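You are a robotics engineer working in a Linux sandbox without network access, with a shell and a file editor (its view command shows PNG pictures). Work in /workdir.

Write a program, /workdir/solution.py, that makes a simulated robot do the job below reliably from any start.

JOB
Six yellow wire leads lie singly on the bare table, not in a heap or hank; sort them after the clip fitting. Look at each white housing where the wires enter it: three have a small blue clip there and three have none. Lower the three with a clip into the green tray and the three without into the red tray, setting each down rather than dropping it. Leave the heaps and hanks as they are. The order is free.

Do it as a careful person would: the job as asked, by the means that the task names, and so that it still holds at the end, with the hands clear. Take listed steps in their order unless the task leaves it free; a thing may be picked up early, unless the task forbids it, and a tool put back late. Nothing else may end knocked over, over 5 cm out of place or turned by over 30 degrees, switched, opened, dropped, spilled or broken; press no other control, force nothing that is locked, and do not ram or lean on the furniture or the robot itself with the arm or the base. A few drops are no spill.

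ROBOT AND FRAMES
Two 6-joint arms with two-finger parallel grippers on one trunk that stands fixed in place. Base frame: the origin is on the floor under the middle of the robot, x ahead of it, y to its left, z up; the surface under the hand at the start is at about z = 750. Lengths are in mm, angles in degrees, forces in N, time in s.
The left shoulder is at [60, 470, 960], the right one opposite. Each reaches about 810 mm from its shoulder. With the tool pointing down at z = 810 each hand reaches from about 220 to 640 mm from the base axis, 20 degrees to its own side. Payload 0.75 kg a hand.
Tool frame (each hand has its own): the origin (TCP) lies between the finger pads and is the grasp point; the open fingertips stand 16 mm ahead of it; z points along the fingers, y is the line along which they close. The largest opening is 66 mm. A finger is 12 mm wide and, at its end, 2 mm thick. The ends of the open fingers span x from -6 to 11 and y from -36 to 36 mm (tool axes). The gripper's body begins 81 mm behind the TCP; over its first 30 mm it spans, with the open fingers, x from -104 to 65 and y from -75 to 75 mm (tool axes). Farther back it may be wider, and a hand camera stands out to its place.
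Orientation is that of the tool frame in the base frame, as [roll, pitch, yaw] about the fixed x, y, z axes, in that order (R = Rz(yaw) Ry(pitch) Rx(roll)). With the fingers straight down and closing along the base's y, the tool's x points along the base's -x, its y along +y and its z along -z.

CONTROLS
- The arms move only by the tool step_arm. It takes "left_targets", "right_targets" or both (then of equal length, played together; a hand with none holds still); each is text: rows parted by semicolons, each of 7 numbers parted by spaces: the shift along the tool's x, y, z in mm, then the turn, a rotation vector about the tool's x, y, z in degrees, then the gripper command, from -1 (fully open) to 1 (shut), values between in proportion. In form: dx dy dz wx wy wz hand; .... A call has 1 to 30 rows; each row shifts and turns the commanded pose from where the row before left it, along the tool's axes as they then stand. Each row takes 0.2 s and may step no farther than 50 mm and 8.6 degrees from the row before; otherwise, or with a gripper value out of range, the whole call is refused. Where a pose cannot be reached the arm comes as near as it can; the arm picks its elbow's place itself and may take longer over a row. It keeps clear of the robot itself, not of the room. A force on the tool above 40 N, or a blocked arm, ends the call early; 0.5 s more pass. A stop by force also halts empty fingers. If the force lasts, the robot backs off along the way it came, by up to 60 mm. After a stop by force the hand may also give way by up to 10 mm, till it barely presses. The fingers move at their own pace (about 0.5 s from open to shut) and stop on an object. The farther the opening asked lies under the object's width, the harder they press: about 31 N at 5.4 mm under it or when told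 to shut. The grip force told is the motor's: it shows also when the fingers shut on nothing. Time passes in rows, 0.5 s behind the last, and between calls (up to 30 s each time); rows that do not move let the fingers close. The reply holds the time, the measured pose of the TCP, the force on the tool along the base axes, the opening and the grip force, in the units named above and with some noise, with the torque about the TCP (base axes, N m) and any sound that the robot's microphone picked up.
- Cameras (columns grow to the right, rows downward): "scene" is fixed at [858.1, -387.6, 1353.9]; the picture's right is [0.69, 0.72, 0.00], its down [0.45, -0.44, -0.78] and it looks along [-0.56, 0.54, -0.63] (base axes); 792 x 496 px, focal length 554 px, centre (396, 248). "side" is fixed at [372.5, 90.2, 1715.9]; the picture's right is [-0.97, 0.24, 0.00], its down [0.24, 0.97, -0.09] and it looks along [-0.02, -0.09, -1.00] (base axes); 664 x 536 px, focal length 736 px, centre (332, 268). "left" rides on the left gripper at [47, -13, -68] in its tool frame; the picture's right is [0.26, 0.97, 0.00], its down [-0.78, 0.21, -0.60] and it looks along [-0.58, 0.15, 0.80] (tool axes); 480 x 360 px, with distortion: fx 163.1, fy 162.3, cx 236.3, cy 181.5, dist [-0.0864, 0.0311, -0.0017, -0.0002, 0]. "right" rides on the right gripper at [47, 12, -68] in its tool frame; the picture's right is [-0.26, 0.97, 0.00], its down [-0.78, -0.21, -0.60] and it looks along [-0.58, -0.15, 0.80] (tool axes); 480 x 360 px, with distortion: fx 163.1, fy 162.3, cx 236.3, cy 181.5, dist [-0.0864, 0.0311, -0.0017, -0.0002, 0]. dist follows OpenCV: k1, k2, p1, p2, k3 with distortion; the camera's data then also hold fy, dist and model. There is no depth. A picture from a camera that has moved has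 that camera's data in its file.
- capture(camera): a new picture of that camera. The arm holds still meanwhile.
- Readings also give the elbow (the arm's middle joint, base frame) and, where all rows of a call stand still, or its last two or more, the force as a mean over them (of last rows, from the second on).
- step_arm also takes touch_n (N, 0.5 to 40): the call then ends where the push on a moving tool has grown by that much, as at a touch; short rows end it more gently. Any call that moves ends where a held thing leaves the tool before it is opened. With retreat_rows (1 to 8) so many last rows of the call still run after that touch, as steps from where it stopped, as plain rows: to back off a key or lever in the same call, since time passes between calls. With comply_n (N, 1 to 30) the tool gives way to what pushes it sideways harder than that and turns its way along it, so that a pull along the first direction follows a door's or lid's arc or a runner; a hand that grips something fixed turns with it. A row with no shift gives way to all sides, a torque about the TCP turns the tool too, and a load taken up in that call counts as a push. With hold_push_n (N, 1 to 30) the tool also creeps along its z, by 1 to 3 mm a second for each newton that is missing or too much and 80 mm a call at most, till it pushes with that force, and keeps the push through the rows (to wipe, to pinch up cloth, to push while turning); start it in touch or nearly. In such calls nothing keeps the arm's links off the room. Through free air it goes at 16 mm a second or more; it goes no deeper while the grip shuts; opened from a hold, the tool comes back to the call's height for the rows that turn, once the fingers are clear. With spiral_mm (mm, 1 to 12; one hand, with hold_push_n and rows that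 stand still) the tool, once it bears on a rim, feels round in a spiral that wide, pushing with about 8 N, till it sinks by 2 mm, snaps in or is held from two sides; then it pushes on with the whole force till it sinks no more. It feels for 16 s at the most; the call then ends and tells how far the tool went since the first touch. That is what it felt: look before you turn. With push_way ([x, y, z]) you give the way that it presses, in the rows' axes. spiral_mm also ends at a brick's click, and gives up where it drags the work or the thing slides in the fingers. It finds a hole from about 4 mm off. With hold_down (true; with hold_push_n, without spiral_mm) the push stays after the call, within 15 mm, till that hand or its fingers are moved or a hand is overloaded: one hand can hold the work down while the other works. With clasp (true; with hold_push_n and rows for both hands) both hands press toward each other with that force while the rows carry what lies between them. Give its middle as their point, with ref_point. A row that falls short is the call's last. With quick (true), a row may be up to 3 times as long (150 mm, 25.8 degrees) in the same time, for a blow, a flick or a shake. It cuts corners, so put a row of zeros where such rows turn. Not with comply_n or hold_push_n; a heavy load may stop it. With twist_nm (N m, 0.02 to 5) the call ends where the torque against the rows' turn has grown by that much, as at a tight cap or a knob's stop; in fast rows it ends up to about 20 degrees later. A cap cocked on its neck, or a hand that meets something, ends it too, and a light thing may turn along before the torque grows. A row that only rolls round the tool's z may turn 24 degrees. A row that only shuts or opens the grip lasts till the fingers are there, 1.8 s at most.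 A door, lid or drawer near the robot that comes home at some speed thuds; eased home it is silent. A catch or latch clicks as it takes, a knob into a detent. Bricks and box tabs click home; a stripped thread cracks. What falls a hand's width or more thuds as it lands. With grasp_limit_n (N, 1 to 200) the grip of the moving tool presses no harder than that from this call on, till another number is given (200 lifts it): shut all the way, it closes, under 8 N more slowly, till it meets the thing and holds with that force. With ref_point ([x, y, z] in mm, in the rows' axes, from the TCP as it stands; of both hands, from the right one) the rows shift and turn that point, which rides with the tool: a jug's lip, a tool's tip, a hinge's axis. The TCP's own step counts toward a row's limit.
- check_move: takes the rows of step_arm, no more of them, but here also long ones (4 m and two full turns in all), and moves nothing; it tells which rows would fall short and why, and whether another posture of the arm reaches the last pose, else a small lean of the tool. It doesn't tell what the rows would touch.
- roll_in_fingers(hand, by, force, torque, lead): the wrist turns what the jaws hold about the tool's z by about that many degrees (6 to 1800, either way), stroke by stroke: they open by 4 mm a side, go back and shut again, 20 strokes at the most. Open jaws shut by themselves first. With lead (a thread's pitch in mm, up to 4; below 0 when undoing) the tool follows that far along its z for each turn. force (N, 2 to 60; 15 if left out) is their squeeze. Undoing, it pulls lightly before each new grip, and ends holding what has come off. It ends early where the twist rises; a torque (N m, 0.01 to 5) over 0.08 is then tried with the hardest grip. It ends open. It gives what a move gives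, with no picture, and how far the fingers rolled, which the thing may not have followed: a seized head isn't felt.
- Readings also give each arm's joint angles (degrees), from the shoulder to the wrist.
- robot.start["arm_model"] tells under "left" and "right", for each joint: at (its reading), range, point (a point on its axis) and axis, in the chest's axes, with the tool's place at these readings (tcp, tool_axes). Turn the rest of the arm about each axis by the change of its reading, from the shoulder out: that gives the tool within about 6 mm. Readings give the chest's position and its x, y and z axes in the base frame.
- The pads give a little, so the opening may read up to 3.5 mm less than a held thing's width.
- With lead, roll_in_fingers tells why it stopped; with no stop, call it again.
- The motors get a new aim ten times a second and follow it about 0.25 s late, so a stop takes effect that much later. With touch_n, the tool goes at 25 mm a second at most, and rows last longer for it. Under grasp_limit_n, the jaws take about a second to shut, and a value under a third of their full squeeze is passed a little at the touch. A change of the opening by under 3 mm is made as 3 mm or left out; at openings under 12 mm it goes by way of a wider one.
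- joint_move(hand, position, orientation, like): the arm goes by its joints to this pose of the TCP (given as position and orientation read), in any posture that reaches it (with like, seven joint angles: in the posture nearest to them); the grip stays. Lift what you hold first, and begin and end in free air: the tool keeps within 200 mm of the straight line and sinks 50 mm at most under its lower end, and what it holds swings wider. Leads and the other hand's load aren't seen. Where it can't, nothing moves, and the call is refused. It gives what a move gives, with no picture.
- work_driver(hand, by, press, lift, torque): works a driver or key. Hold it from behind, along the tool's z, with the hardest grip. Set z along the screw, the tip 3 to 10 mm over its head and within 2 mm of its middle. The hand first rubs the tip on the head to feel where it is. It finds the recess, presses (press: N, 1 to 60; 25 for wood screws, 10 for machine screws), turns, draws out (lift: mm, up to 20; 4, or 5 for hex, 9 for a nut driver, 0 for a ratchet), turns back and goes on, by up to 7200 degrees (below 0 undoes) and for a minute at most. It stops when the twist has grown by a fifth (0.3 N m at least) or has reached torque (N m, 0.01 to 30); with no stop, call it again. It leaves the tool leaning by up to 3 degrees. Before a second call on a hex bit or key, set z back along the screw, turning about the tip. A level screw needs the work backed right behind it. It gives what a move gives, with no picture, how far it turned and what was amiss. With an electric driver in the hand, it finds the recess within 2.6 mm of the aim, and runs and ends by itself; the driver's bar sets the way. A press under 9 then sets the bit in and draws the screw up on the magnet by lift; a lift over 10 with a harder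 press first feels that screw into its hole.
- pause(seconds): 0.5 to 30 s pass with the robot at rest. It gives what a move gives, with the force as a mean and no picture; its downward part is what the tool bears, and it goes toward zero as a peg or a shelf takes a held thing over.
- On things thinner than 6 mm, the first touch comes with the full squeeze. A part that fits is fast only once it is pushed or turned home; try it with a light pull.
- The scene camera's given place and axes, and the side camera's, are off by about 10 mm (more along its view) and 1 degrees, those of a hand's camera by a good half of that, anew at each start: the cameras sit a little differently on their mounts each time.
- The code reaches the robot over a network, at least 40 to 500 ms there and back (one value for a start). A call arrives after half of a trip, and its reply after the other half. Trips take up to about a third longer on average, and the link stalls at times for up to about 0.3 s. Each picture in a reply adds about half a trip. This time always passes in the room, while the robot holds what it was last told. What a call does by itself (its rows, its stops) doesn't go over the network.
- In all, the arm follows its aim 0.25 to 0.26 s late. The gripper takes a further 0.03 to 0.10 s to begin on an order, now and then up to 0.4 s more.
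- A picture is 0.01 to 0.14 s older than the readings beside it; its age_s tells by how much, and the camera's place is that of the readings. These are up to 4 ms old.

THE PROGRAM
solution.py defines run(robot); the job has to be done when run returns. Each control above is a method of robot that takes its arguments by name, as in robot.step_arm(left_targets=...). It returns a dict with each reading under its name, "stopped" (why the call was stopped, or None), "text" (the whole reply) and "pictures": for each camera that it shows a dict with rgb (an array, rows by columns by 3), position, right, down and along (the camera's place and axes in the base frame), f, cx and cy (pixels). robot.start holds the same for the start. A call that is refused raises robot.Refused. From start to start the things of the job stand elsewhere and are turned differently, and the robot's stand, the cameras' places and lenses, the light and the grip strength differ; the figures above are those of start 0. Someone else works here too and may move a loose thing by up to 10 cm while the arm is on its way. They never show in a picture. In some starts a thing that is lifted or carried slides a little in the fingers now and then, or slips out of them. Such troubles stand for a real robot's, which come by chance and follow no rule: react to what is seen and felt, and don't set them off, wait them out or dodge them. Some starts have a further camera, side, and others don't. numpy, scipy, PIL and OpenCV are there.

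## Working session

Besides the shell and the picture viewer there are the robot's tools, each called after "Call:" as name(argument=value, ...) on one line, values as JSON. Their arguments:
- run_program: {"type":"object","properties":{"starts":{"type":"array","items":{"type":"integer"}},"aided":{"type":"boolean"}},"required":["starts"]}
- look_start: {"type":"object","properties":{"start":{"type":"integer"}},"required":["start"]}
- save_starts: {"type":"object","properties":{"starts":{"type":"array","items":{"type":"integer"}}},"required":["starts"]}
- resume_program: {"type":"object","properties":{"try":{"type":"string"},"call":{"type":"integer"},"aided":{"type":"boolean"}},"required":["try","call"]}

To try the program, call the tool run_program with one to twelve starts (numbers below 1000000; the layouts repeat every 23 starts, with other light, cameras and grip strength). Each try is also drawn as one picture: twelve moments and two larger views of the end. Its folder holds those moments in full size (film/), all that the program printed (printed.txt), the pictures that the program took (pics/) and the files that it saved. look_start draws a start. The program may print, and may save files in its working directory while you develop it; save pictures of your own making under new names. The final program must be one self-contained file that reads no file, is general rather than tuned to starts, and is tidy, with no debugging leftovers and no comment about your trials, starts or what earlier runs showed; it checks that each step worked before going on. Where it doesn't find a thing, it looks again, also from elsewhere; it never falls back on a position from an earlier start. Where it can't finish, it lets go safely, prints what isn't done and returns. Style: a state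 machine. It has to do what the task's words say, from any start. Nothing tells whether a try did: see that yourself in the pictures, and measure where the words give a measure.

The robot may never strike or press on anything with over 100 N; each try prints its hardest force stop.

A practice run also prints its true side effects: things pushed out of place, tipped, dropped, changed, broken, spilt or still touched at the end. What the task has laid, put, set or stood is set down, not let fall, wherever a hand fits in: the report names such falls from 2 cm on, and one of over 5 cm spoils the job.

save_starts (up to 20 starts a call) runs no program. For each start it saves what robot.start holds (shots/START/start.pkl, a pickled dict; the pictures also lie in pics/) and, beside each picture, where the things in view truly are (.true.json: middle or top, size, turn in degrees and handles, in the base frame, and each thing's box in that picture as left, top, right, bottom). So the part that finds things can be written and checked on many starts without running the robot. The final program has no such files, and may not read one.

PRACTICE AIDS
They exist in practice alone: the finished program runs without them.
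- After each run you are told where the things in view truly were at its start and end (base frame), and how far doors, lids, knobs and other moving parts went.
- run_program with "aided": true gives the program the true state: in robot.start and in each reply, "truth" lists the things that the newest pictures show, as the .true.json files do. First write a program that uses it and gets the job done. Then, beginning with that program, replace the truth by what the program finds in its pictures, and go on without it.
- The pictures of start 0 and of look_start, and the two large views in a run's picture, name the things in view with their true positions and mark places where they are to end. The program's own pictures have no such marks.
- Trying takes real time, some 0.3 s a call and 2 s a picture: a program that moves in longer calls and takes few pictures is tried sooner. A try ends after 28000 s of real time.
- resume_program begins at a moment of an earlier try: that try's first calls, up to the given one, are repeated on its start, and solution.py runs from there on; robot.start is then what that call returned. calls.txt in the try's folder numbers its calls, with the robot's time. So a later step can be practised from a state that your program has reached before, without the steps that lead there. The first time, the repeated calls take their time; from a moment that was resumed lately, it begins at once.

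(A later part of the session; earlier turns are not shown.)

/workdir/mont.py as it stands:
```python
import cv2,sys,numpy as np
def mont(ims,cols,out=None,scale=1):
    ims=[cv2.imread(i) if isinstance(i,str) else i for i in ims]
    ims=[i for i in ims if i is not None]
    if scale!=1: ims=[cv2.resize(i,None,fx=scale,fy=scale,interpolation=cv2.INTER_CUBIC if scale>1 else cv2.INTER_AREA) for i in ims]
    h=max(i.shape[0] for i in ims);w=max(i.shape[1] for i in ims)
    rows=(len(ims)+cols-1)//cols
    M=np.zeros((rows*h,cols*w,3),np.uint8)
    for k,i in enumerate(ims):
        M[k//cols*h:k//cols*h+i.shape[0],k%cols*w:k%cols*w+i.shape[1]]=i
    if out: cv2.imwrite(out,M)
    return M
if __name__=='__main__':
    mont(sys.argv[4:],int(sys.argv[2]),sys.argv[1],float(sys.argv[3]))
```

View /workdir/v/a.png

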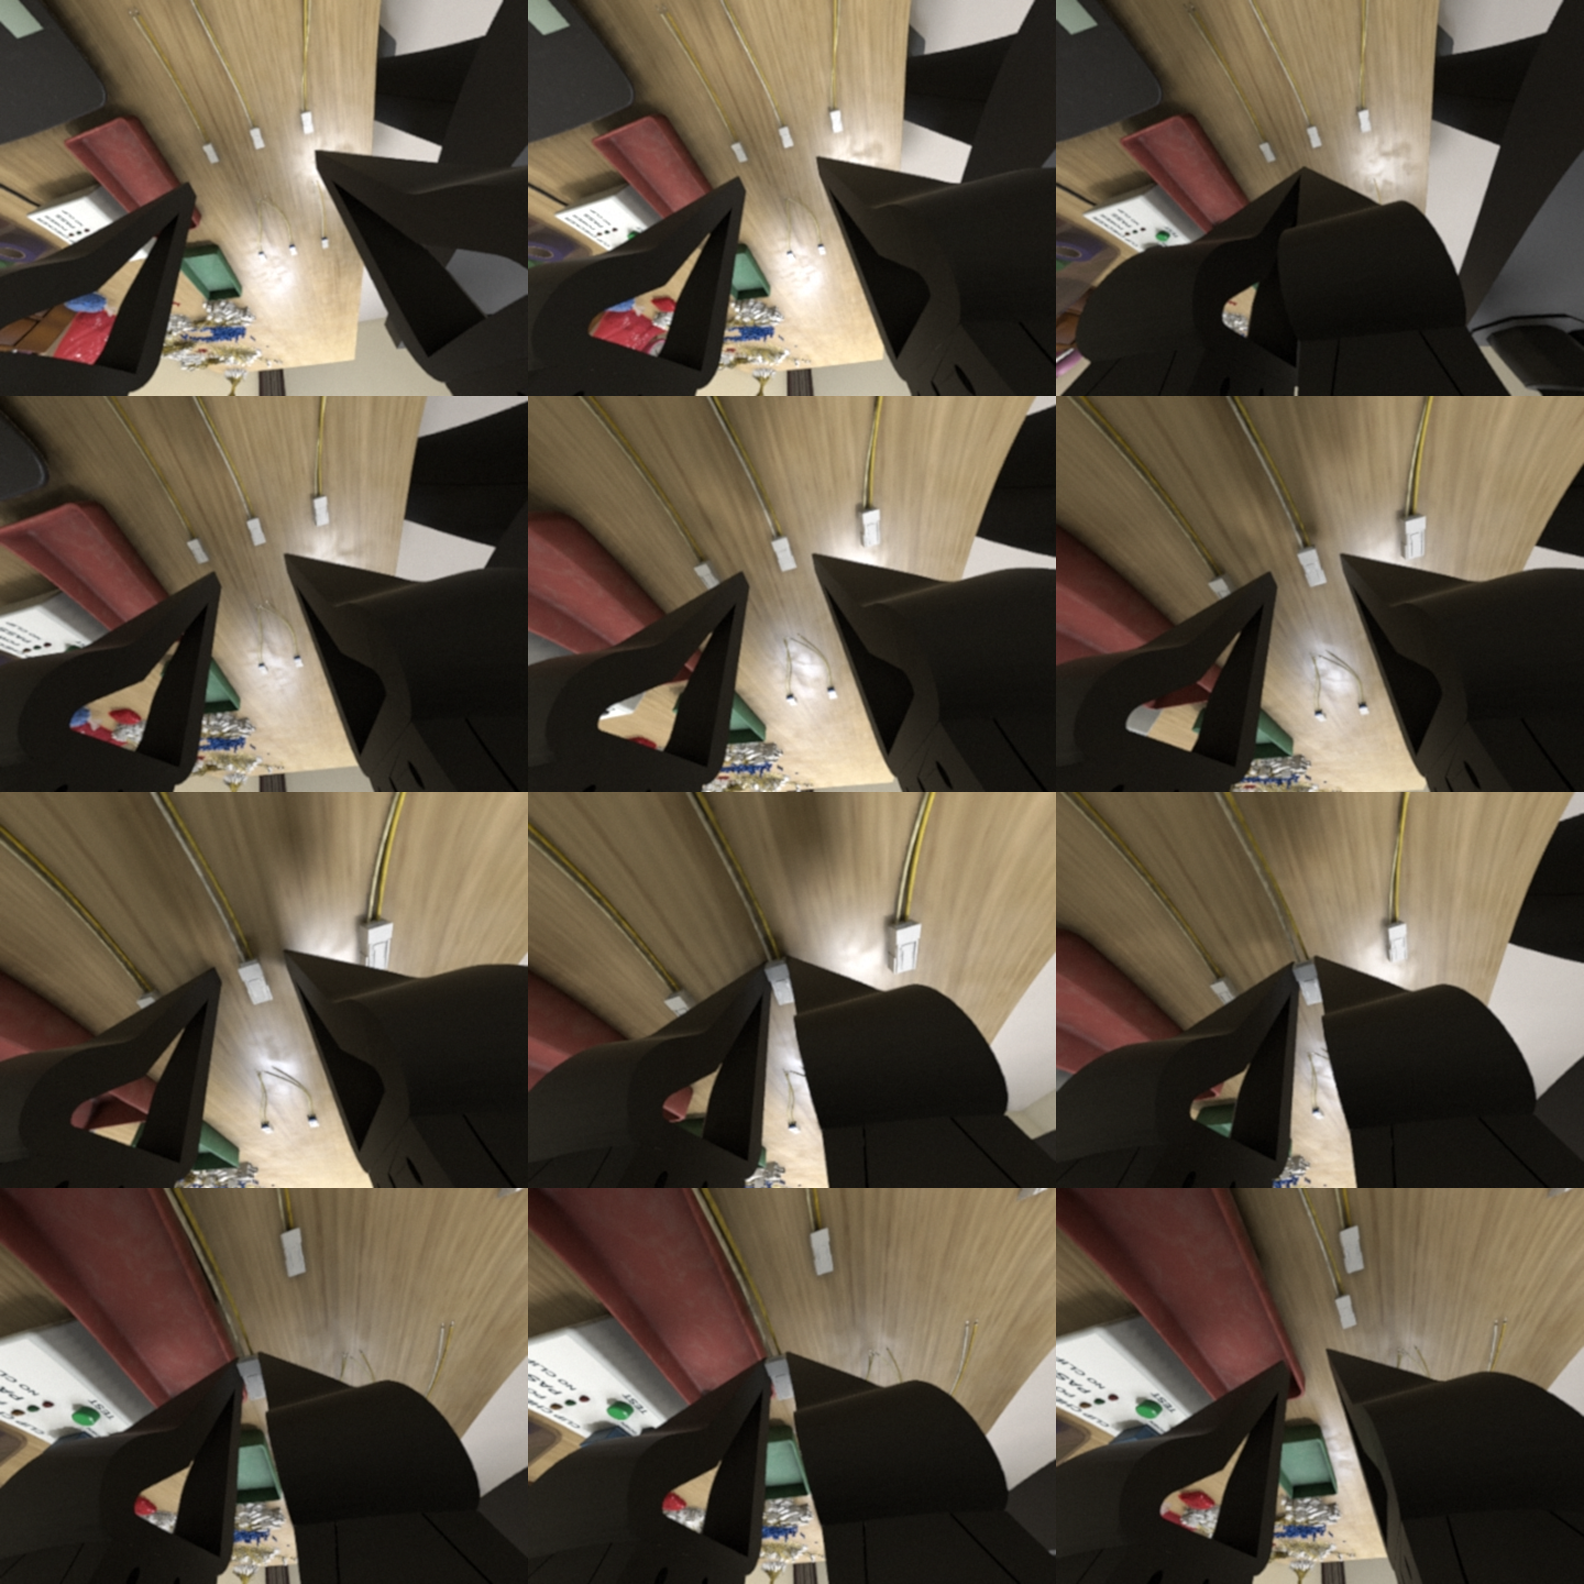

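```bash
cd /workdir && python3 mont.py v/a.png 2 1 runs/004_start0/pics/{032_scene,033_side,036_scene}.png runs/004_start0/film/11*.png
cat > solution.py <<'E'
import numpy as np, pickle
from scipy.spatial.transform import Rotation as Rot
LOG=[]
def pose(r,h):
    return np.array(r[h+'_position'],float), Rot.from_euler('xyz',r[h+'_orientation'],degrees=True).as_matrix()
def down(yaw,pitch=0):
    return Rot.from_euler('xyz',[180,pitch,yaw],degrees=True).as_matrix()
def rows(p0,R0,p1,R1,g,step=40,turn=8,hold=0):
    rv=Rot.from_matrix(R0.T@R1).as_rotvec(degrees=True)
    n=int(max(1,np.ceil(np.linalg.norm(p1-p0)/step),np.ceil(np.linalg.norm(rv)/turn)))
    out=[];R=R0
    for i in range(n):
        d=R.T@(p1-p0)/n
        out.append([*d,*(rv/n),g]); R=R@Rot.from_rotvec(rv/n,degrees=True).as_matrix()
    out+= [[0]*6+[g]]*hold
    return '; '.join(' '.join('%.3f'%v for v in r) for r in out)
def run(robot):
    C={h:pose(robot.start,h) for h in ('left','right')}
    LOG.append(('start',robot.start))
    def note(tag,r,h):
        LOG.append((tag,r))
        p,R=pose(r,h)
        print(tag,'t',r['clock'],'err',np.round(p-C[h][0],1),np.round(Rot.from_matrix(R@C[h][1].T).as_rotvec(degrees=True),1),r[h+'_contact_force'],(r['stopped'] or '')[:20])
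    def go(h,p,yaw,w=36,hold=0,step=40,pitch=0,**k):
        p0,R0=C[h]; C[h]=(np.array(p,float),down(yaw,pitch))
        r=robot.step_arm(**{h+'_targets':rows(p0,R0,*C[h],1-w/33,hold=hold,step=step)},**k)
        note(f'go {h} {np.round(p,1)} h{hold} s{step}',r,h)
    def pause(h,t): note('  pause',robot.pause(seconds=t),h)
    try:
        h='right'
        go(h,[390,-100,900],-90)
        pause(h,.5);pause(h,1)
        go(h,[390,-100,810],-90)
        for i in range(3): pause(h,.5)
        pause(h,5)
        go(h,[390,-100,850],-90)
        for i in range(3): pause(h,.5)
        pause(h,5)
        go(h,[390,-100,810],-90,hold=4)
        go(h,[390,-100,810],-90,hold=4)
        go(h,[390,-100,850],-90,hold=4)
        go(h,[390,-100,850],-90,hold=4)
        go(h,[390,-100,810],-90,step=5)
        go(h,[390,-100,850],-90,step=5)
        for i in range(1,7): go(h,[390,-100,850-3*i],-90)
        for i in range(1,5): go(h,[390+3*i,-100,832],-90)
        for i in range(1,5): go(h,[402-3*i,-100,832],-90)
        go(h,[540,-140,832],-90,step=25);pause(h,1)
        go(h,[540,-140,800],-90,step=10);pause(h,1)
        go(h,[540,-140,840],-90,step=10);pause(h,1)
        go(h,[330,-140,840],-90,step=25);pause(h,1)
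    finally:
        pickle.dump(LOG,open('log.pkl','wb'))
E
```

```text
(no output)
```

View /workdir/v/a.png

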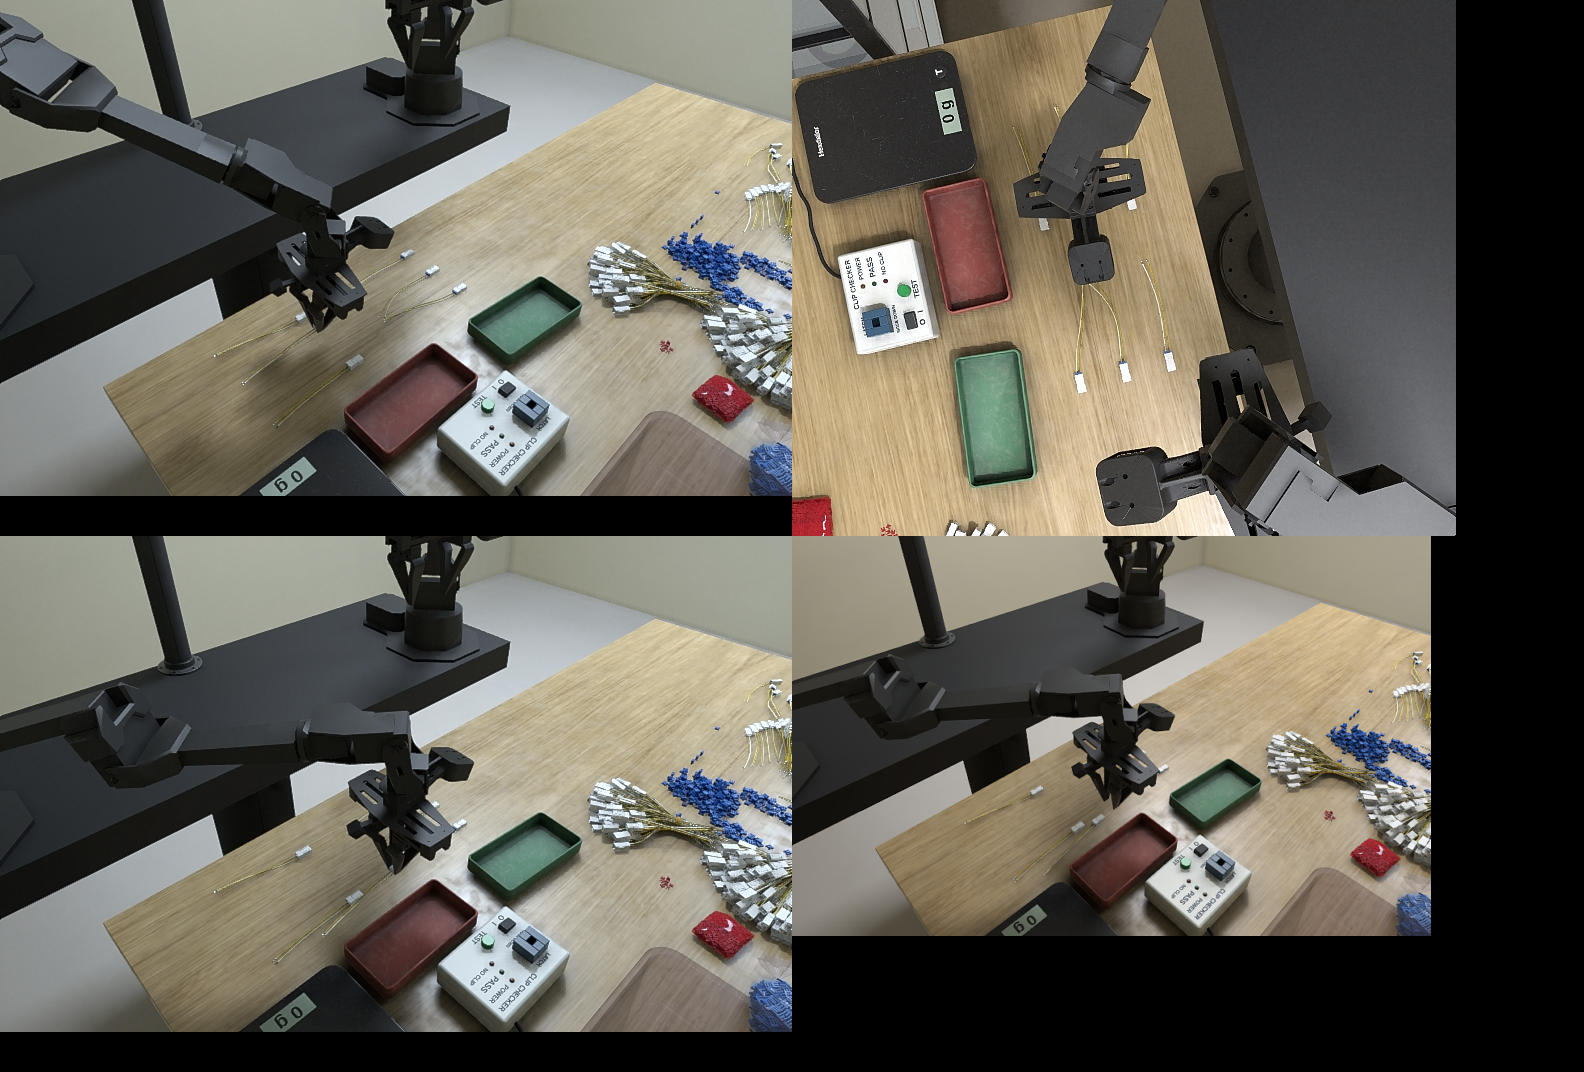

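Call:
run_program(starts=[0], aided=true)

```text
start 0: the program ran to its end; ended at 67 s after 41 calls; force stops 0; side effects: none; picture: runs/005_start0/film.png
truly, at the start (base frame, mm): finished wire lead middle [450.0, 132.0, 754.0], turned 0.0 degrees; pass tray middle [565.0, 148.0, 763.0], turned -95.0 degrees; finished wire lead middle [450.0, -88.0, 754.0], turned 0.0 degrees; rework tray middle [553.0, -77.0, 763.0], turned -90.0 degrees; finished wire lead middle [390.0, 132.0, 754.0], turned 0.0 degrees; finished wire lead middle [390.0, -88.0, 754.0], turned 0.0 degrees; finished wire lead middle [330.0, 132.0, 754.0], turned 0.0 degrees; finished wire lead middle [330.0, -88.0, 754.0], turned 0.0 degrees; parts scale tare button middle [539.0, -314.0, 769.0], slid to -0.0 (shut 0.0, open 2.0); checker test key middle [638.0, -35.0, 794.0], slid to -0.0 (shut 0.0, open 3.0); checker power switch middle [638.0, 3.0, 791.0], turned to -12.0 degrees (shut -12.0, open 12.0); parts scale middle [625.0, -259.0, 759.0], turned -90.0 degrees
truly, at the end (base frame, mm): finished wire lead middle [450.0, 132.0, 754.0], turned 0.0 degrees; pass tray middle [565.0, 148.0, 763.0], turned -95.0 degrees; finished wire lead middle [450.0, -88.0, 754.0], turned 0.0 degrees; rework tray middle [553.0, -77.0, 763.0], turned -90.0 degrees; finished wire lead middle [390.0, 132.0, 754.0], turned 0.0 degrees; finished wire lead middle [390.0, -88.0, 754.0], turned 0.0 degrees; finished wire lead middle [330.0, 132.0, 754.0], turned 0.0 degrees; finished wire lead middle [330.0, -88.0, 754.0], turned 0.0 degrees; parts scale tare button middle [539.0, -314.0, 769.0], slid to -0.0 (shut 0.0, open 2.0); parts scale middle [625.0, -259.0, 759.0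], turned -90.0 degrees; checker test key middle [638.0, -35.0, 794.0], slid to -0.0 (shut 0.0, open 3.0); checker power switch middle [638.0, 3.0, 791.0], turned to -12.0 degrees (shut -12.0, open 12.0); clip checker middle [665.0, -35.0, 778.0], turned -90.0 degrees
truly, parts that move: parts scale tare button slides from 0 (shut) to 2 (open) mm: -0 at the start, -0 to -0 on the way, -0 at the end; checker test key slides from 0 (shut) to 3 (open) mm: -0 at the start, -0 to -0 on the way, -0 at the end; checker power switch turns from -12 (shut) to 12 (open) degrees: -12 at the start, -12 to -12 on the way, -12 at the end
100  810] h4 s40 t 31.0 err [ 1.  -0.4  5.1] [ 0.7 -0.5 -0. ] [1.1, 2.4, 4.9] 
go right [ 390 -100  850] h4 s40 t 32.7 err [ -4.1  -5.9 -17. ] [-1.2  1.2 -0. ] [-1.5, -1.3, -8.5] 
go right [ 390 -100  850] h4 s40 t 34.4 err [ -3.7  -5.6 -15.8] [-1.1  1.1 -0. ] [-0.4, -0.6, -7.5] 
go right [ 390 -100  810] h0 s5 t 36.8 err [2.7 1.6 7.3] [ 0.8 -0.6 -0. ] [4.2, 3.3, 5.0] 
go right [ 390 -100  850] h0 s5 t 39.1 err [ -3.4  -4.4 -16.4] [-1.3  1.3 -0. ] [-1.6, -2.4, -9.0] 
go right [ 390 -100  847] h0 s40 t 40.1 err [ -3.1  -4.1 -12.9] [-1.2  1.2 -0. ] [3.9, 4.6, -5.8] 
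go right [ 390 -100  844] h0 s40 t 41.1 err [-2.2 -2.6 -9.7] [-0.9  0.9 -0. ] [5.1, 4.1, -4.0] 
go right [ 390 -100  841] h0 s40 t 42.1 err [-1.2 -1.6 -6.2] [-0.6  0.6 -0. ] [4.2, 5.1, -0.8] 
go right [ 390 -100  838] h0 s40 t 43.0 err [-0.1 -0.5 -3.3] [-0.3  0.3 -0. ] [7.3, 8.3, 0.2] 
go right [ 390 -100  835] h0 s40 t 44.0 err [ 0.3  0.5 -0.5] [-0.   0.1 -0. ] [6.4, 6.6, 1.5] 
go right [ 390 -100  832] h0 s40 t 44.9 err [1.4 1.3 2.5] [ 0.2 -0.1 -0. ] [7.1, 6.6, 2.9] 
go right [ 393 -100  832] h0 s40 t 45.9 err [-1.2  0.8  2.2] [ 0.2 -0.1 -0. ] [-8.6, -9.3, 0.7] 
go right [ 396 -100  832] h0 s40 t 46.8 err [-1.4  0.7  3.5] [ 0.4 -0.2 -0. ] [-13.0, -14.0, 0.2] 
go right [ 399 -100  832] h0 s40 t 47.7 err [-1.4  0.8  3. ] [ 0.4 -0.3 -0. ] [-13.9, -14.4, 0.4] 
go right [ 402 -100  832] h0 s40 t 48.7 err [-1.8  0.3  2.9] [ 0.4 -0.2 -0.1] [-14.1, -14.6, -0.5] 
go right [ 399 -100  832] h0 s40 t 49.6 err [1.9 0.9 2.6] [ 0.3 -0.2 -0.1] [6.9, 6.4, 2.9] 
go right [ 396 -100  832] h0 s40 t 50.6 err [2.2 0.7 0.7] [ 0.1 -0.1 -0. ] [7.5, 7.4, 2.0] 
go right [ 393 -100  832] h0 s40 t 51.5 err [ 1.3 -0.1 -3. ] [-0.1  0.2 -0. ] [10.0, 9.4, 0.7] 
go right [ 390 -100  832] h0 s40 t 52.5 err [ 0.6 -0.8 -6.4] [-0.4  0.5 -0. ] [11.5, 11.9, -0.6] 
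go right [ 540 -140  832] h0 s25 t 54.6 err [-1.5  0.9  2.5] [ 0.3 -0.1 -0.1] [-25.0, -18.5, -1.2] 
  pause t 56.4 err [-0.3  1.4  2.8] [ 0.4 -0.1 -0.1] [-24.3, -16.6, -0.7] 
go right [ 540 -140  800] h0 s10 t 58.0 err [2.5 3.1 8.1] [ 0.6 -0.5 -0.1] [5.3, 4.4, 4.7] 
  pause t 59.8 err [2.3 2.9 7.3] [ 0.6 -0.4 -0.1] [4.2, 2.5, 4.9] 
go right [ 540 -140  840] h0 s10 t 61.4 err [ -4.9  -1.9 -21.9] [-1.   1.9 -0.1] [-4.7, -3.2, -8.6] 
  pause t 63.1 err [ -4.   -1.3 -19.8] [-0.9  1.8 -0.1] [-3.2, -2.7, -7.9] 
go right [ 330 -140  840] h0 s25 t 65.6 err [ 1.3 -0.2 -9.9] [-0.7  0.7 -0. ] [11.0, 12.8, -4.4] 
  pause t 67.4 err [ 0.6 -0.9 -9.4] [-0.7  0.7 -0. ] [11.0, 12.6, -4.2]
```

```bash
cd /workdir && cat $(ls -d runs/* | tail -1)/printed.txt
```

```text
go right [ 390 -100  900] h0 s40 t 3.1 err [-2.  -1.7  2.7] [ 0.1 -0.  -0.2] [-12.0, -13.2, -0.8] 
  pause t 4.3 err [-1.5 -1.3  2.4] [ 0.2  0.  -0. ] [-12.8, -12.1, -0.8] 
  pause t 6.1 err [-1.2 -1.2  2.5] [ 0.2 -0.1 -0. ] [-10.8, -11.8, 0.4] 
go right [ 390 -100  810] h0 s40 t 7.6 err [1.2 1.4 8.9] [ 0.7 -0.6 -0. ] [2.7, 3.9, 4.6] 
  pause t 8.9 err [1.2 1.2 7.3] [ 0.7 -0.5 -0. ] [2.1, 2.5, 4.8] 
  pause t 10.2 err [1.  0.9 6.8] [ 0.7 -0.5 -0. ] [1.1, 2.5, 4.6] 
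  pause t 11.4 err [1.  0.7 6.6] [ 0.6 -0.5 -0.1] [1.2, 1.9, 4.7] 
  pause t 17.1 err [ 0.6 -0.2  5.3] [ 0.5 -0.4 -0.1] [-1.7, -1.5, 3.8] 
go right [ 390 -100  850] h0 s40 t 18.1 err [ -3.3  -4.8 -18.2] [-1.2  1.2 -0.1] [-1.7, -2.2, -7.4] 
  pause t 19.3 err [ -3.3  -4.7 -16.1] [-1.2  1.2 -0.1] [2.2, 3.0, -7.1] 
  pause t 20.6 err [ -3.   -4.3 -15.4] [-1.1  1.1 -0.1] [2.7, 3.0, -7.3] 
  pause t 21.8 err [ -2.8  -4.2 -15. ] [-1.1  1.1 -0.1] [3.0, 4.1, -7.8] 
  pause t 27.5 err [ -2.4  -3.6 -13.3] [-0.9  0.9 -0.1] [3.8, 4.5, -6.0] 
go right [ 390 -100  810] h4 s40 t 29.2 err [1.  0.  5.8] [ 0.7 -0.6 -0. ] [1.5, 3.3, 5.7] 
go right [ 390 -100  810] h4 s40 t 31.0 err [ 1.  -0.4  5.1] [ 0.7 -0.5 -0. ] [1.1, 2.4, 4.9] 
go right [ 390 -100  850] h4 s40 t 32.7 err [ -4.1  -5.9 -17. ] [-1.2  1.2 -0. ] [-1.5, -1.3, -8.5] 
go right [ 390 -100  850] h4 s40 t 34.4 err [ -3.7  -5.6 -15.8] [-1.1  1.1 -0. ] [-0.4, -0.6, -7.5] 
go right [ 390 -100  810] h0 s5 t 36.8 err [2.7 1.6 7.3] [ 0.8 -0.6 -0. ] [4.2, 3.3, 5.0] 
go right [ 390 -100  850] h0 s5 t 39.1 err [ -3.4  -4.4 -16.4] [-1.3  1.3 -0. ] [-1.6, -2.4, -9.0] 
go right [ 390 -100  847] h0 s40 t 40.1 err [ -3.1  -4.1 -12.9] [-1.2  1.2 -0. ] [3.9, 4.6, -5.8] 
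go right [ 390 -100  844] h0 s40 t 41.1 err [-2.2 -2.6 -9.7] [-0.9  0.9 -0. ] [5.1, 4.1, -4.0] 
go right [ 390 -100  841] h0 s40 t 42.1 err [-1.2 -1.6 -6.2] [-0.6  0.6 -0. ] [4.2, 5.1, -0.8] 
go right [ 390 -100  838] h0 s40 t 43.0 err [-0.1 -0.5 -3.3] [-0.3  0.3 -0. ] [7.3, 8.3, 0.2] 
go right [ 390 -100  835] h0 s40 t 44.0 err [ 0.3  0.5 -0.5] [-0.   0.1 -0. ] [6.4, 6.6, 1.5] 
go right [ 390 -100  832] h0 s40 t 44.9 err [1.4 1.3 2.5] [ 0.2 -0.1 -0. ] [7.1, 6.6, 2.9] 
go right [ 393 -100  832] h0 s40 t 45.9 err [-1.2  0.8  2.2] [ 0.2 -0.1 -0. ] [-8.6, -9.3, 0.7] 
go right [ 396 -100  832] h0 s40 t 46.8 err [-1.4  0.7  3.5] [ 0.4 -0.2 -0. ] [-13.0, -14.0, 0.2] 
go right [ 399 -100  832] h0 s40 t 47.7 err [-1.4  0.8  3. ] [ 0.4 -0.3 -0. ] [-13.9, -14.4, 0.4] 
go right [ 402 -100  832] h0 s40 t 48.7 err [-1.8  0.3  2.9] [ 0.4 -0.2 -0.1] [-14.1, -14.6, -0.5] 
go right [ 399 -100  832] h0 s40 t 49.6 err [1.9 0.9 2.6] [ 0.3 -0.2 -0.1] [6.9, 6.4, 2.9] 
go right [ 396 -100  832] h0 s40 t 50.6 err [2.2 0.7 0.7] [ 0.1 -0.1 -0. ] [7.5, 7.4, 2.0] 
go right [ 393 -100  832] h0 s40 t 51.5 err [ 1.3 -0.1 -3. ] [-0.1  0.2 -0. ] [10.0, 9.4, 0.7] 
go right [ 390 -100  832] h0 s40 t 52.5 err [ 0.6 -0.8 -6.4] [-0.4  0.5 -0. ] [11.5, 11.9, -0.6] 
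go right [ 540 -140  832] h0 s25 t 54.6 err [-1.5  0.9  2.5] [ 0.3 -0.1 -0.1] [-25.0, -18.5, -1.2] 
  pause t 56.4 err [-0.3  1.4  2.8] [ 0.4 -0.1 -0.1] [-24.3, -16.6, -0.7] 
go right [ 540 -140  800] h0 s10 t 58.0 err [2.5 3.1 8.1] [ 0.6 -0.5 -0.1] [5.3, 4.4, 4.7] 
  pause t 59.8 err [2.3 2.9 7.3] [ 0.6 -0.4 -0.1] [4.2, 2.5, 4.9] 
go right [ 540 -140  840] h0 s10 t 61.4 err [ -4.9  -1.9 -21.9] [-1.   1.9 -0.1] [-4.7, -3.2, -8.6] 
  pause t 63.1 err [ -4.   -1.3 -19.8] [-0.9  1.8 -0.1] [-3.2, -2.7, -7.9] 
go right [ 330 -140  840] h0 s25 t 65.6 err [ 1.3 -0.2 -9.9] [-0.7  0.7 -0. ] [11.0, 12.8, -4.4] 
  pause t 67.4 err [ 0.6 -0.9 -9.4] [-0.7  0.7 -0. ] [11.0, 12.6, -4.2] 
```

```bash
cd /workdir && cat > kin.py <<'E'
import numpy as np
from scipy.spatial.transform import Rotation as Rot
from scipy.optimize import least_squares
def pose(r,h):
    return np.array(r[h+'_position'],float), Rot.from_euler('xyz',r[h+'_orientation'],degrees=True).as_matrix()
class K:
    def __init__(s,start,h):
        m=start['arm_model'][h]; s.m=m; s.c=np.array(start['chest position']); s.A=np.array(start['chest axes']).T
    def fk(s,q):
        m=s.m; R=np.eye(3); t=np.zeros(3)
        for i in range(7):
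            Ri=Rot.from_rotvec(np.array(m['axis'][i])*(q[i]-m['at'][i]),degrees=True).as_matrix(); p=np.array(m['point'][i])
            t=t+R@(p-Ri@p); R=R@Ri
        return s.c+s.A@(R@np.array(m['tcp'])+t), s.A@R@np.array(m['tool_axes']).T
    def ik(s,p,R,q0):
        def f(q):
            a,B=s.fk(q); return np.r_[a-p,3*Rot.from_matrix(B@R.T).as_rotvec(degrees=True),q[2]]
        return least_squares(f,q0).x
E
python3 - <<'E'
import pickle,re
from kin import *
np.set_printoptions(precision=2,suppress=True,linewidth=200)
L=pickle.load(open('runs/005_start0/log.pkl','rb'))
k=K(L[0][1],'right')
Rd=Rot.from_euler('xyz',[180,0,-90],degrees=True).as_matrix()
qp=np.array(L[0][1]['right_joint angles'])
for t,r in L[1:]:
    if 'go' in t: pc=np.array(re.search(r'\[(.*)\]',t).group(1).split(),float)
    q=np.array(r['right_joint angles']); p,R=pose(r,'right')
    qc=k.ik(pc,Rd,q); qm=k.ik(p,R,q)
    print(t[:26].ljust(26),'fkerr',k.fk(q)[0]-p,'dq',(qm-qp)[[0,1,3,5]],'cmd-q',(qc-qm)[[0,1,3,4,5,6]]); qp=qm
L=pickle.load(open('runs/004_start0/log.pkl','rb'))
for t,r in L[-12:]:
    if 'clock' in r: print(t,r['right_joint angles'],[l for l in r['text'].split('\n')[19:]])
E
```

```text
go right [ 390 -100  900]  fkerr [-0.34 -0.03 -0.31] dq [ -3.2   16.6    2.64 -20.09] cmd-q [-0.02  0.73 -0.72 -0.07  0.06 -0.2 ]
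  pause                    fkerr [-0.58 -0.13 -0.37] dq [-0.04  0.09 -0.1  -0.07] cmd-q [ 0.02  0.64 -0.62 -0.14  0.13  0.06]
  pause                    fkerr [-0.32  0.4   0.03] dq [ 0.01  0.   -0.02 -0.04] cmd-q [ 0.01  0.64 -0.6  -0.06  0.18  0.03]
go right [ 390 -100  810]  fkerr [ 0.22 -0.71 -0.36] dq [  0.01   6.68   5.35 -12.74] cmd-q [ 0.    1.1  -0.13 -0.02 -0.04  0.01]
  pause                    fkerr [ 0.52 -0.18  0.38] dq [-0.05  0.17  0.03 -0.13] cmd-q [ 0.05  0.93 -0.17 -0.11  0.09  0.1 ]
  pause                    fkerr [ 0.15 -0.51 -0.45] dq [-0.01 -0.01  0.14 -0.12] cmd-q [ 0.05  0.94 -0.3  -0.11  0.21  0.1 ]
  pause                    fkerr [ 0.15 -0.31 -0.25] dq [ 0.01  0.04 -0.03  0.07] cmd-q [ 0.04  0.91 -0.27 -0.03  0.15 -0.05]
  pause                    fkerr [ 0.22  0.21 -0.28] dq [-0.04  0.05  0.19 -0.1 ] cmd-q [ 0.08  0.86 -0.47 -0.04  0.25 -0.  ]
go right [ 390 -100  850]  fkerr [-0.24 -0.06  0.09] dq [-0.04 -1.15 -1.39  4.88] cmd-q [ 0.12 -1.59 -0.95 -0.11  0.85  0.06]
  pause                    fkerr [-0.02  0.09 -0.2 ] dq [ 0.01 -0.17 -0.13  0.3 ] cmd-q [ 0.12 -1.42 -0.82 -0.11  0.55  0.05]
  pause                    fkerr [-0.17 -0.14 -0.05] dq [ 0.01 -0.06 -0.04 -0.04] cmd-q [ 0.11 -1.36 -0.79 -0.1   0.59  0.04]
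  pause                    fkerr [-0.37 -0.24 -0.45] dq [-0.01  0.   -0.09  0.09] cmd-q [ 0.12 -1.36 -0.7  -0.1   0.5   0.05]
  pause                    fkerr [-0.33 -0.35  0.04] dq [ 0.02 -0.2   0.   -0.08] cmd-q [ 0.1  -1.16 -0.7  -0.08  0.59  0.03]
go right [ 390 -100  810]  fkerr [0.05 0.27 0.04] dq [ 0.01  1.44  1.81 -5.45] cmd-q [ 0.09  1.01 -0.64 -0.02  0.55  0.1 ]
go right [ 390 -100  810]  fkerr [ 0.29 -0.35  0.28] dq [-0.06  0.06  0.05 -0.04] cmd-q [ 0.16  0.95 -0.68 -0.11  0.59  0.21]
go right [ 390 -100  850]  fkerr [ 0.48 -0.33  0.08] dq [ 0.02 -1.42 -1.22  5.18] cmd-q [ 0.14 -1.24 -1.34 -0.1   0.89  0.17]
go right [ 390 -100  850]  fkerr [ 0.38 -0.29  0.2 ] dq [-0.01 -0.11 -0.06  0.03] cmd-q [ 0.15 -1.13 -1.28 -0.09  0.86  0.18]
go right [ 390 -100  810]  fkerr [ 0.3  -0.45  0.03] dq [ 0.    1.69  0.49 -4.73] cmd-q [ 0.14  0.79  0.1  -0.1   0.11  0.19]
go right [ 390 -100  850]  fkerr [ 0.01 -0.29  0.19] dq [ 0.06 -1.25 -1.15  5.24] cmd-q [ 0.09 -1.56 -0.62 -0.11  0.35  0.12]
go right [ 390 -100  847]  fkerr [ 0.1  -0.16  0.15] dq [ 0.   -0.06 -0.   -0.08] cmd-q [ 0.09 -1.26 -0.44 -0.1   0.    0.12]
go right [ 390 -100  844]  fkerr [ 0.13 -0.62 -0.08] dq [ 0.05  0.02 -0.09 -0.35] cmd-q [ 0.04 -1.03 -0.18 -0.08 -0.07  0.07]
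go right [ 390 -100  841]  fkerr [ 0.06 -0.58 -0.61] dq [ 0.   -0.06 -0.   -0.36] cmd-q [ 0.04 -0.72 -0.   -0.05 -0.13  0.06]
go right [ 390 -100  838]  fkerr [ 0.26 -0.22  0.33] dq [-0.    0.02 -0.02 -0.42] cmd-q [ 0.04 -0.48  0.18 -0.03 -0.12  0.05]
go right [ 390 -100  835]  fkerr [ 0.56 -0.44  0.52] dq [ 0.02 -0.03  0.09 -0.42] cmd-q [ 0.02 -0.19  0.24 -0.08 -0.12  0.05]
go right [ 390 -100  832]  fkerr [ 0.   -0.63  0.05] dq [-0.03  0.06 -0.12 -0.23] cmd-q [ 0.04  0.01  0.51 -0.07 -0.3   0.07]
go right [ 393 -100  832]  fkerr [ 0.48 -0.45  0.36] dq [-0.07  0.01  0.05 -0.06] cmd-q [-0.14  0.37 -0.21 -0.07  0.06 -0.11]
go right [ 396 -100  832]  fkerr [ 0.06 -0.31  0.55] dq [-0.27  0.08 -0.42  0.12] cmd-q [-0.12  0.66 -0.48 -0.13  0.25 -0.07]
go right [ 399 -100  832]  fkerr [ 0.49 -0.52  0.01] dq [-0.22  0.38 -0.6   0.15] cmd-q [-0.16  0.65 -0.56 -0.05  0.41 -0.14]
go right [ 402 -100  832]  fkerr [-0.03 -0.36  0.25] dq [-0.29  0.31 -0.55  0.31] cmd-q [-0.12  0.72 -0.71 -0.14  0.43 -0.17]
go right [ 399 -100  832]  fkerr [-0.11 -0.28  0.23] dq [ 0.01  0.24 -0.39  0.22] cmd-q [ 0.11  0.1   0.37 -0.06 -0.11  0.04]
go right [ 396 -100  832]  fkerr [-0.16 -0.48 -0.65] dq [ 0.24 -0.06  0.51 -0.24] cmd-q [ 0.13 -0.22  0.55  0.01 -0.19  0.13]
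go right [ 393 -100  832]  fkerr [ 0.02  0.12 -0.24] dq [ 0.23 -0.04  0.86 -0.47] cmd-q [ 0.15 -0.55  0.37 -0.09 -0.03  0.19]
go right [ 390 -100  832]  fkerr [ 0.4  -0.27  0.29] dq [ 0.25  0.03  0.67 -0.28] cmd-q [ 0.16 -0.94  0.37 -0.12 -0.06  0.21]
go right [ 540 -140  832]  fkerr [0.38 0.29 0.54] dq [-13.51  19.18 -38.43  18.36] cmd-q [-0.09  0.74 -0.97 -0.19  0.48 -0.17]
  pause                    fkerr [-0.22  0.21 -0.21] dq [-0.05  0.39 -0.83  0.38] cmd-q [-0.04  0.35 -0.14 -0.27  0.1  -0.1 ]
go right [ 540 -140  800]  fkerr [ 0.04 -0.64 -0.53] dq [ 0.    2.22  0.8  -3.46] cmd-q [-0.04  0.14  1.3  -0.21 -0.69 -0.1 ]
  pause                    fkerr [ 0.24 -0.44  0.27] dq [-0.02  0.06  0.04 -0.02] cmd-q [-0.02  0.08  1.26 -0.27 -0.67 -0.07]
go right [ 540 -140  840]  fkerr [ 0.3  -0.53 -0.09] dq [ 0.02 -0.25 -1.56  4.62] cmd-q [-0.03 -2.05 -0.22 -0.26  0.14 -0.11]
  pause                    fkerr [ 0.08 -0.66  0.36] dq [-0.01  0.12 -0.64  0.38] cmd-q [-0.02 -2.17  0.42 -0.28 -0.24 -0.1 ]
go right [ 330 -140  840]  fkerr [0.36 0.24 0.46] dq [ 15.98 -33.21  60.47 -28.26] cmd-q [ 0.2  -1.69  0.64 -0.11  0.07  0.26]
  pause                    fkerr [-0.17  0.16 -0.56] dq [ 0.01 -0.2   0.24 -0.04] cmd-q [ 0.18 -1.49  0.39 -0.12  0.11  0.25]
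 go right [553 -20 810] -90 0 [44.7, 69.6, 0.0, 17.2, 0.2, 92.2, -45.5] ['chest position: [0.0, -0.0, 960.0]', 'chest axes: [[1.0, 0.0, 0.0], [0.0, 1.0, 0.0], [0.0, 0.0, 1.0]]']
 go right [553 -20 755] -90 0 [44.7, 69.7, 0.0, 15.4, 0.2, 93.1, -45.6] ['chest position: [0.0, -0.0, 960.0]', 'chest axes: [[1.0, 0.0, 0.0], [0.0, 1.0, 0.0], [0.0, 0.0, 1.0]]', "stopped in row 2 (right hand): the force on the tool changed by as much as was asked; the commanded pose now lies on the row's line, as far along as the tool got"]
grip 22 [44.7, 69.6, 0.0, 15.6, 0.2, 92.9, -45.6] ["right joints allow a turn about the tool's z of: [220.0, -130.0]", 'chest position: [0.0, -0.0, 960.0]', 'chest axes: [[1.0, 0.0, 0.0], [0.0, 1.0, 0.0], [0.0, 0.0, 1.0]]']
 go right [553 -20 850] -90 22 [44.7, 69.7, 0.0, 15.3, 0.2, 93.0, -45.6] ['chest position: [0.0, -0.0, 960.0]', 'chest axes: [[1.0, 0.0, 0.0], [0.0, 1.0, 0.0], [0.0, 0.0, 1.0]]']
```

```bash
cd /workdir && cat > cam.py <<'E'
import numpy as np, cv2, pickle, json, glob
class Cam:
    def __init__(s,p):
        s.rgb=np.asarray(p['rgb']); s.p=np.array(p['position'],float)
        U,_,V=np.linalg.svd(np.array([p['right'],p['down'],p['along']],float)); s.R=U@V
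        s.f=np.array([p['f'],p.get('fy',p['f'])]); s.c=np.array([p['cx'],p['cy']]); s.d=np.array(p.get('dist',np.zeros(5)),float)
    def proj(s,X):
        c=(np.asarray(X,float)-s.p)@s.R.T; z=np.maximum(c[...,2],1e-3); x=c[...,0]/z;y=c[...,1]/z
        k1,k2,p1,p2,k3=s.d; r=x*x+y*y; k=1+r*(k1+r*(k2+r*k3))
        return np.stack([x*k+2*p1*x*y+p2*(r+2*x*x),y*k+p1*(r+2*y*y)+2*p2*x*y],-1)*s.f+s.c
    def top(s,x0,x1,y0,y1,z,res):
        X,Y=np.meshgrid(np.arange(x0,x1,res),np.arange(y1,y0,-res))
        uv=np.clip(s.proj(np.stack([X,Y,np.full(X.shape,z)],-1)),-1e4,1e4).astype(np.float32)
        return cv2.remap(s.rgb,uv[...,0],uv[...,1],cv2.INTER_CUBIC)
def shot(s):
    T={}
    for f in glob.glob(f'shots/{s}/pics/*.true.json'):
        for t in json.load(open(f))['things']: T[(t['name'],tuple(t['centre']))]=t
    return pickle.load(open(f'shots/{s}/start.pkl','rb')),[T[k] for k in sorted(T)]
E
python3 - <<'E'
from cam import *
from mont import mont
ims=[]
for s in range(23):
    st,T=shot(s)
    ims.append(Cam(st['pictures']['scene']).top(100,760,-380,400,758,2.5)[...,::-1])
mont(ims,6,'v/a.png')
st,T=shot(10)
im=Cam(st['pictures']['side']).top(220,620,-300,210,754,.4)[...,::-1].copy()
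for y in range(-300,210,20): cv2.putText(im,str(y),(0,int((210-y)/.4)+4),0,.4,(0,0,255)); cv2.line(im,(35,int((210-y)/.4)),(60,int((210-y)/.4)),(0,0,255))
cv2.imwrite('v/b.png',im)
E
```

```text
(no output)
```

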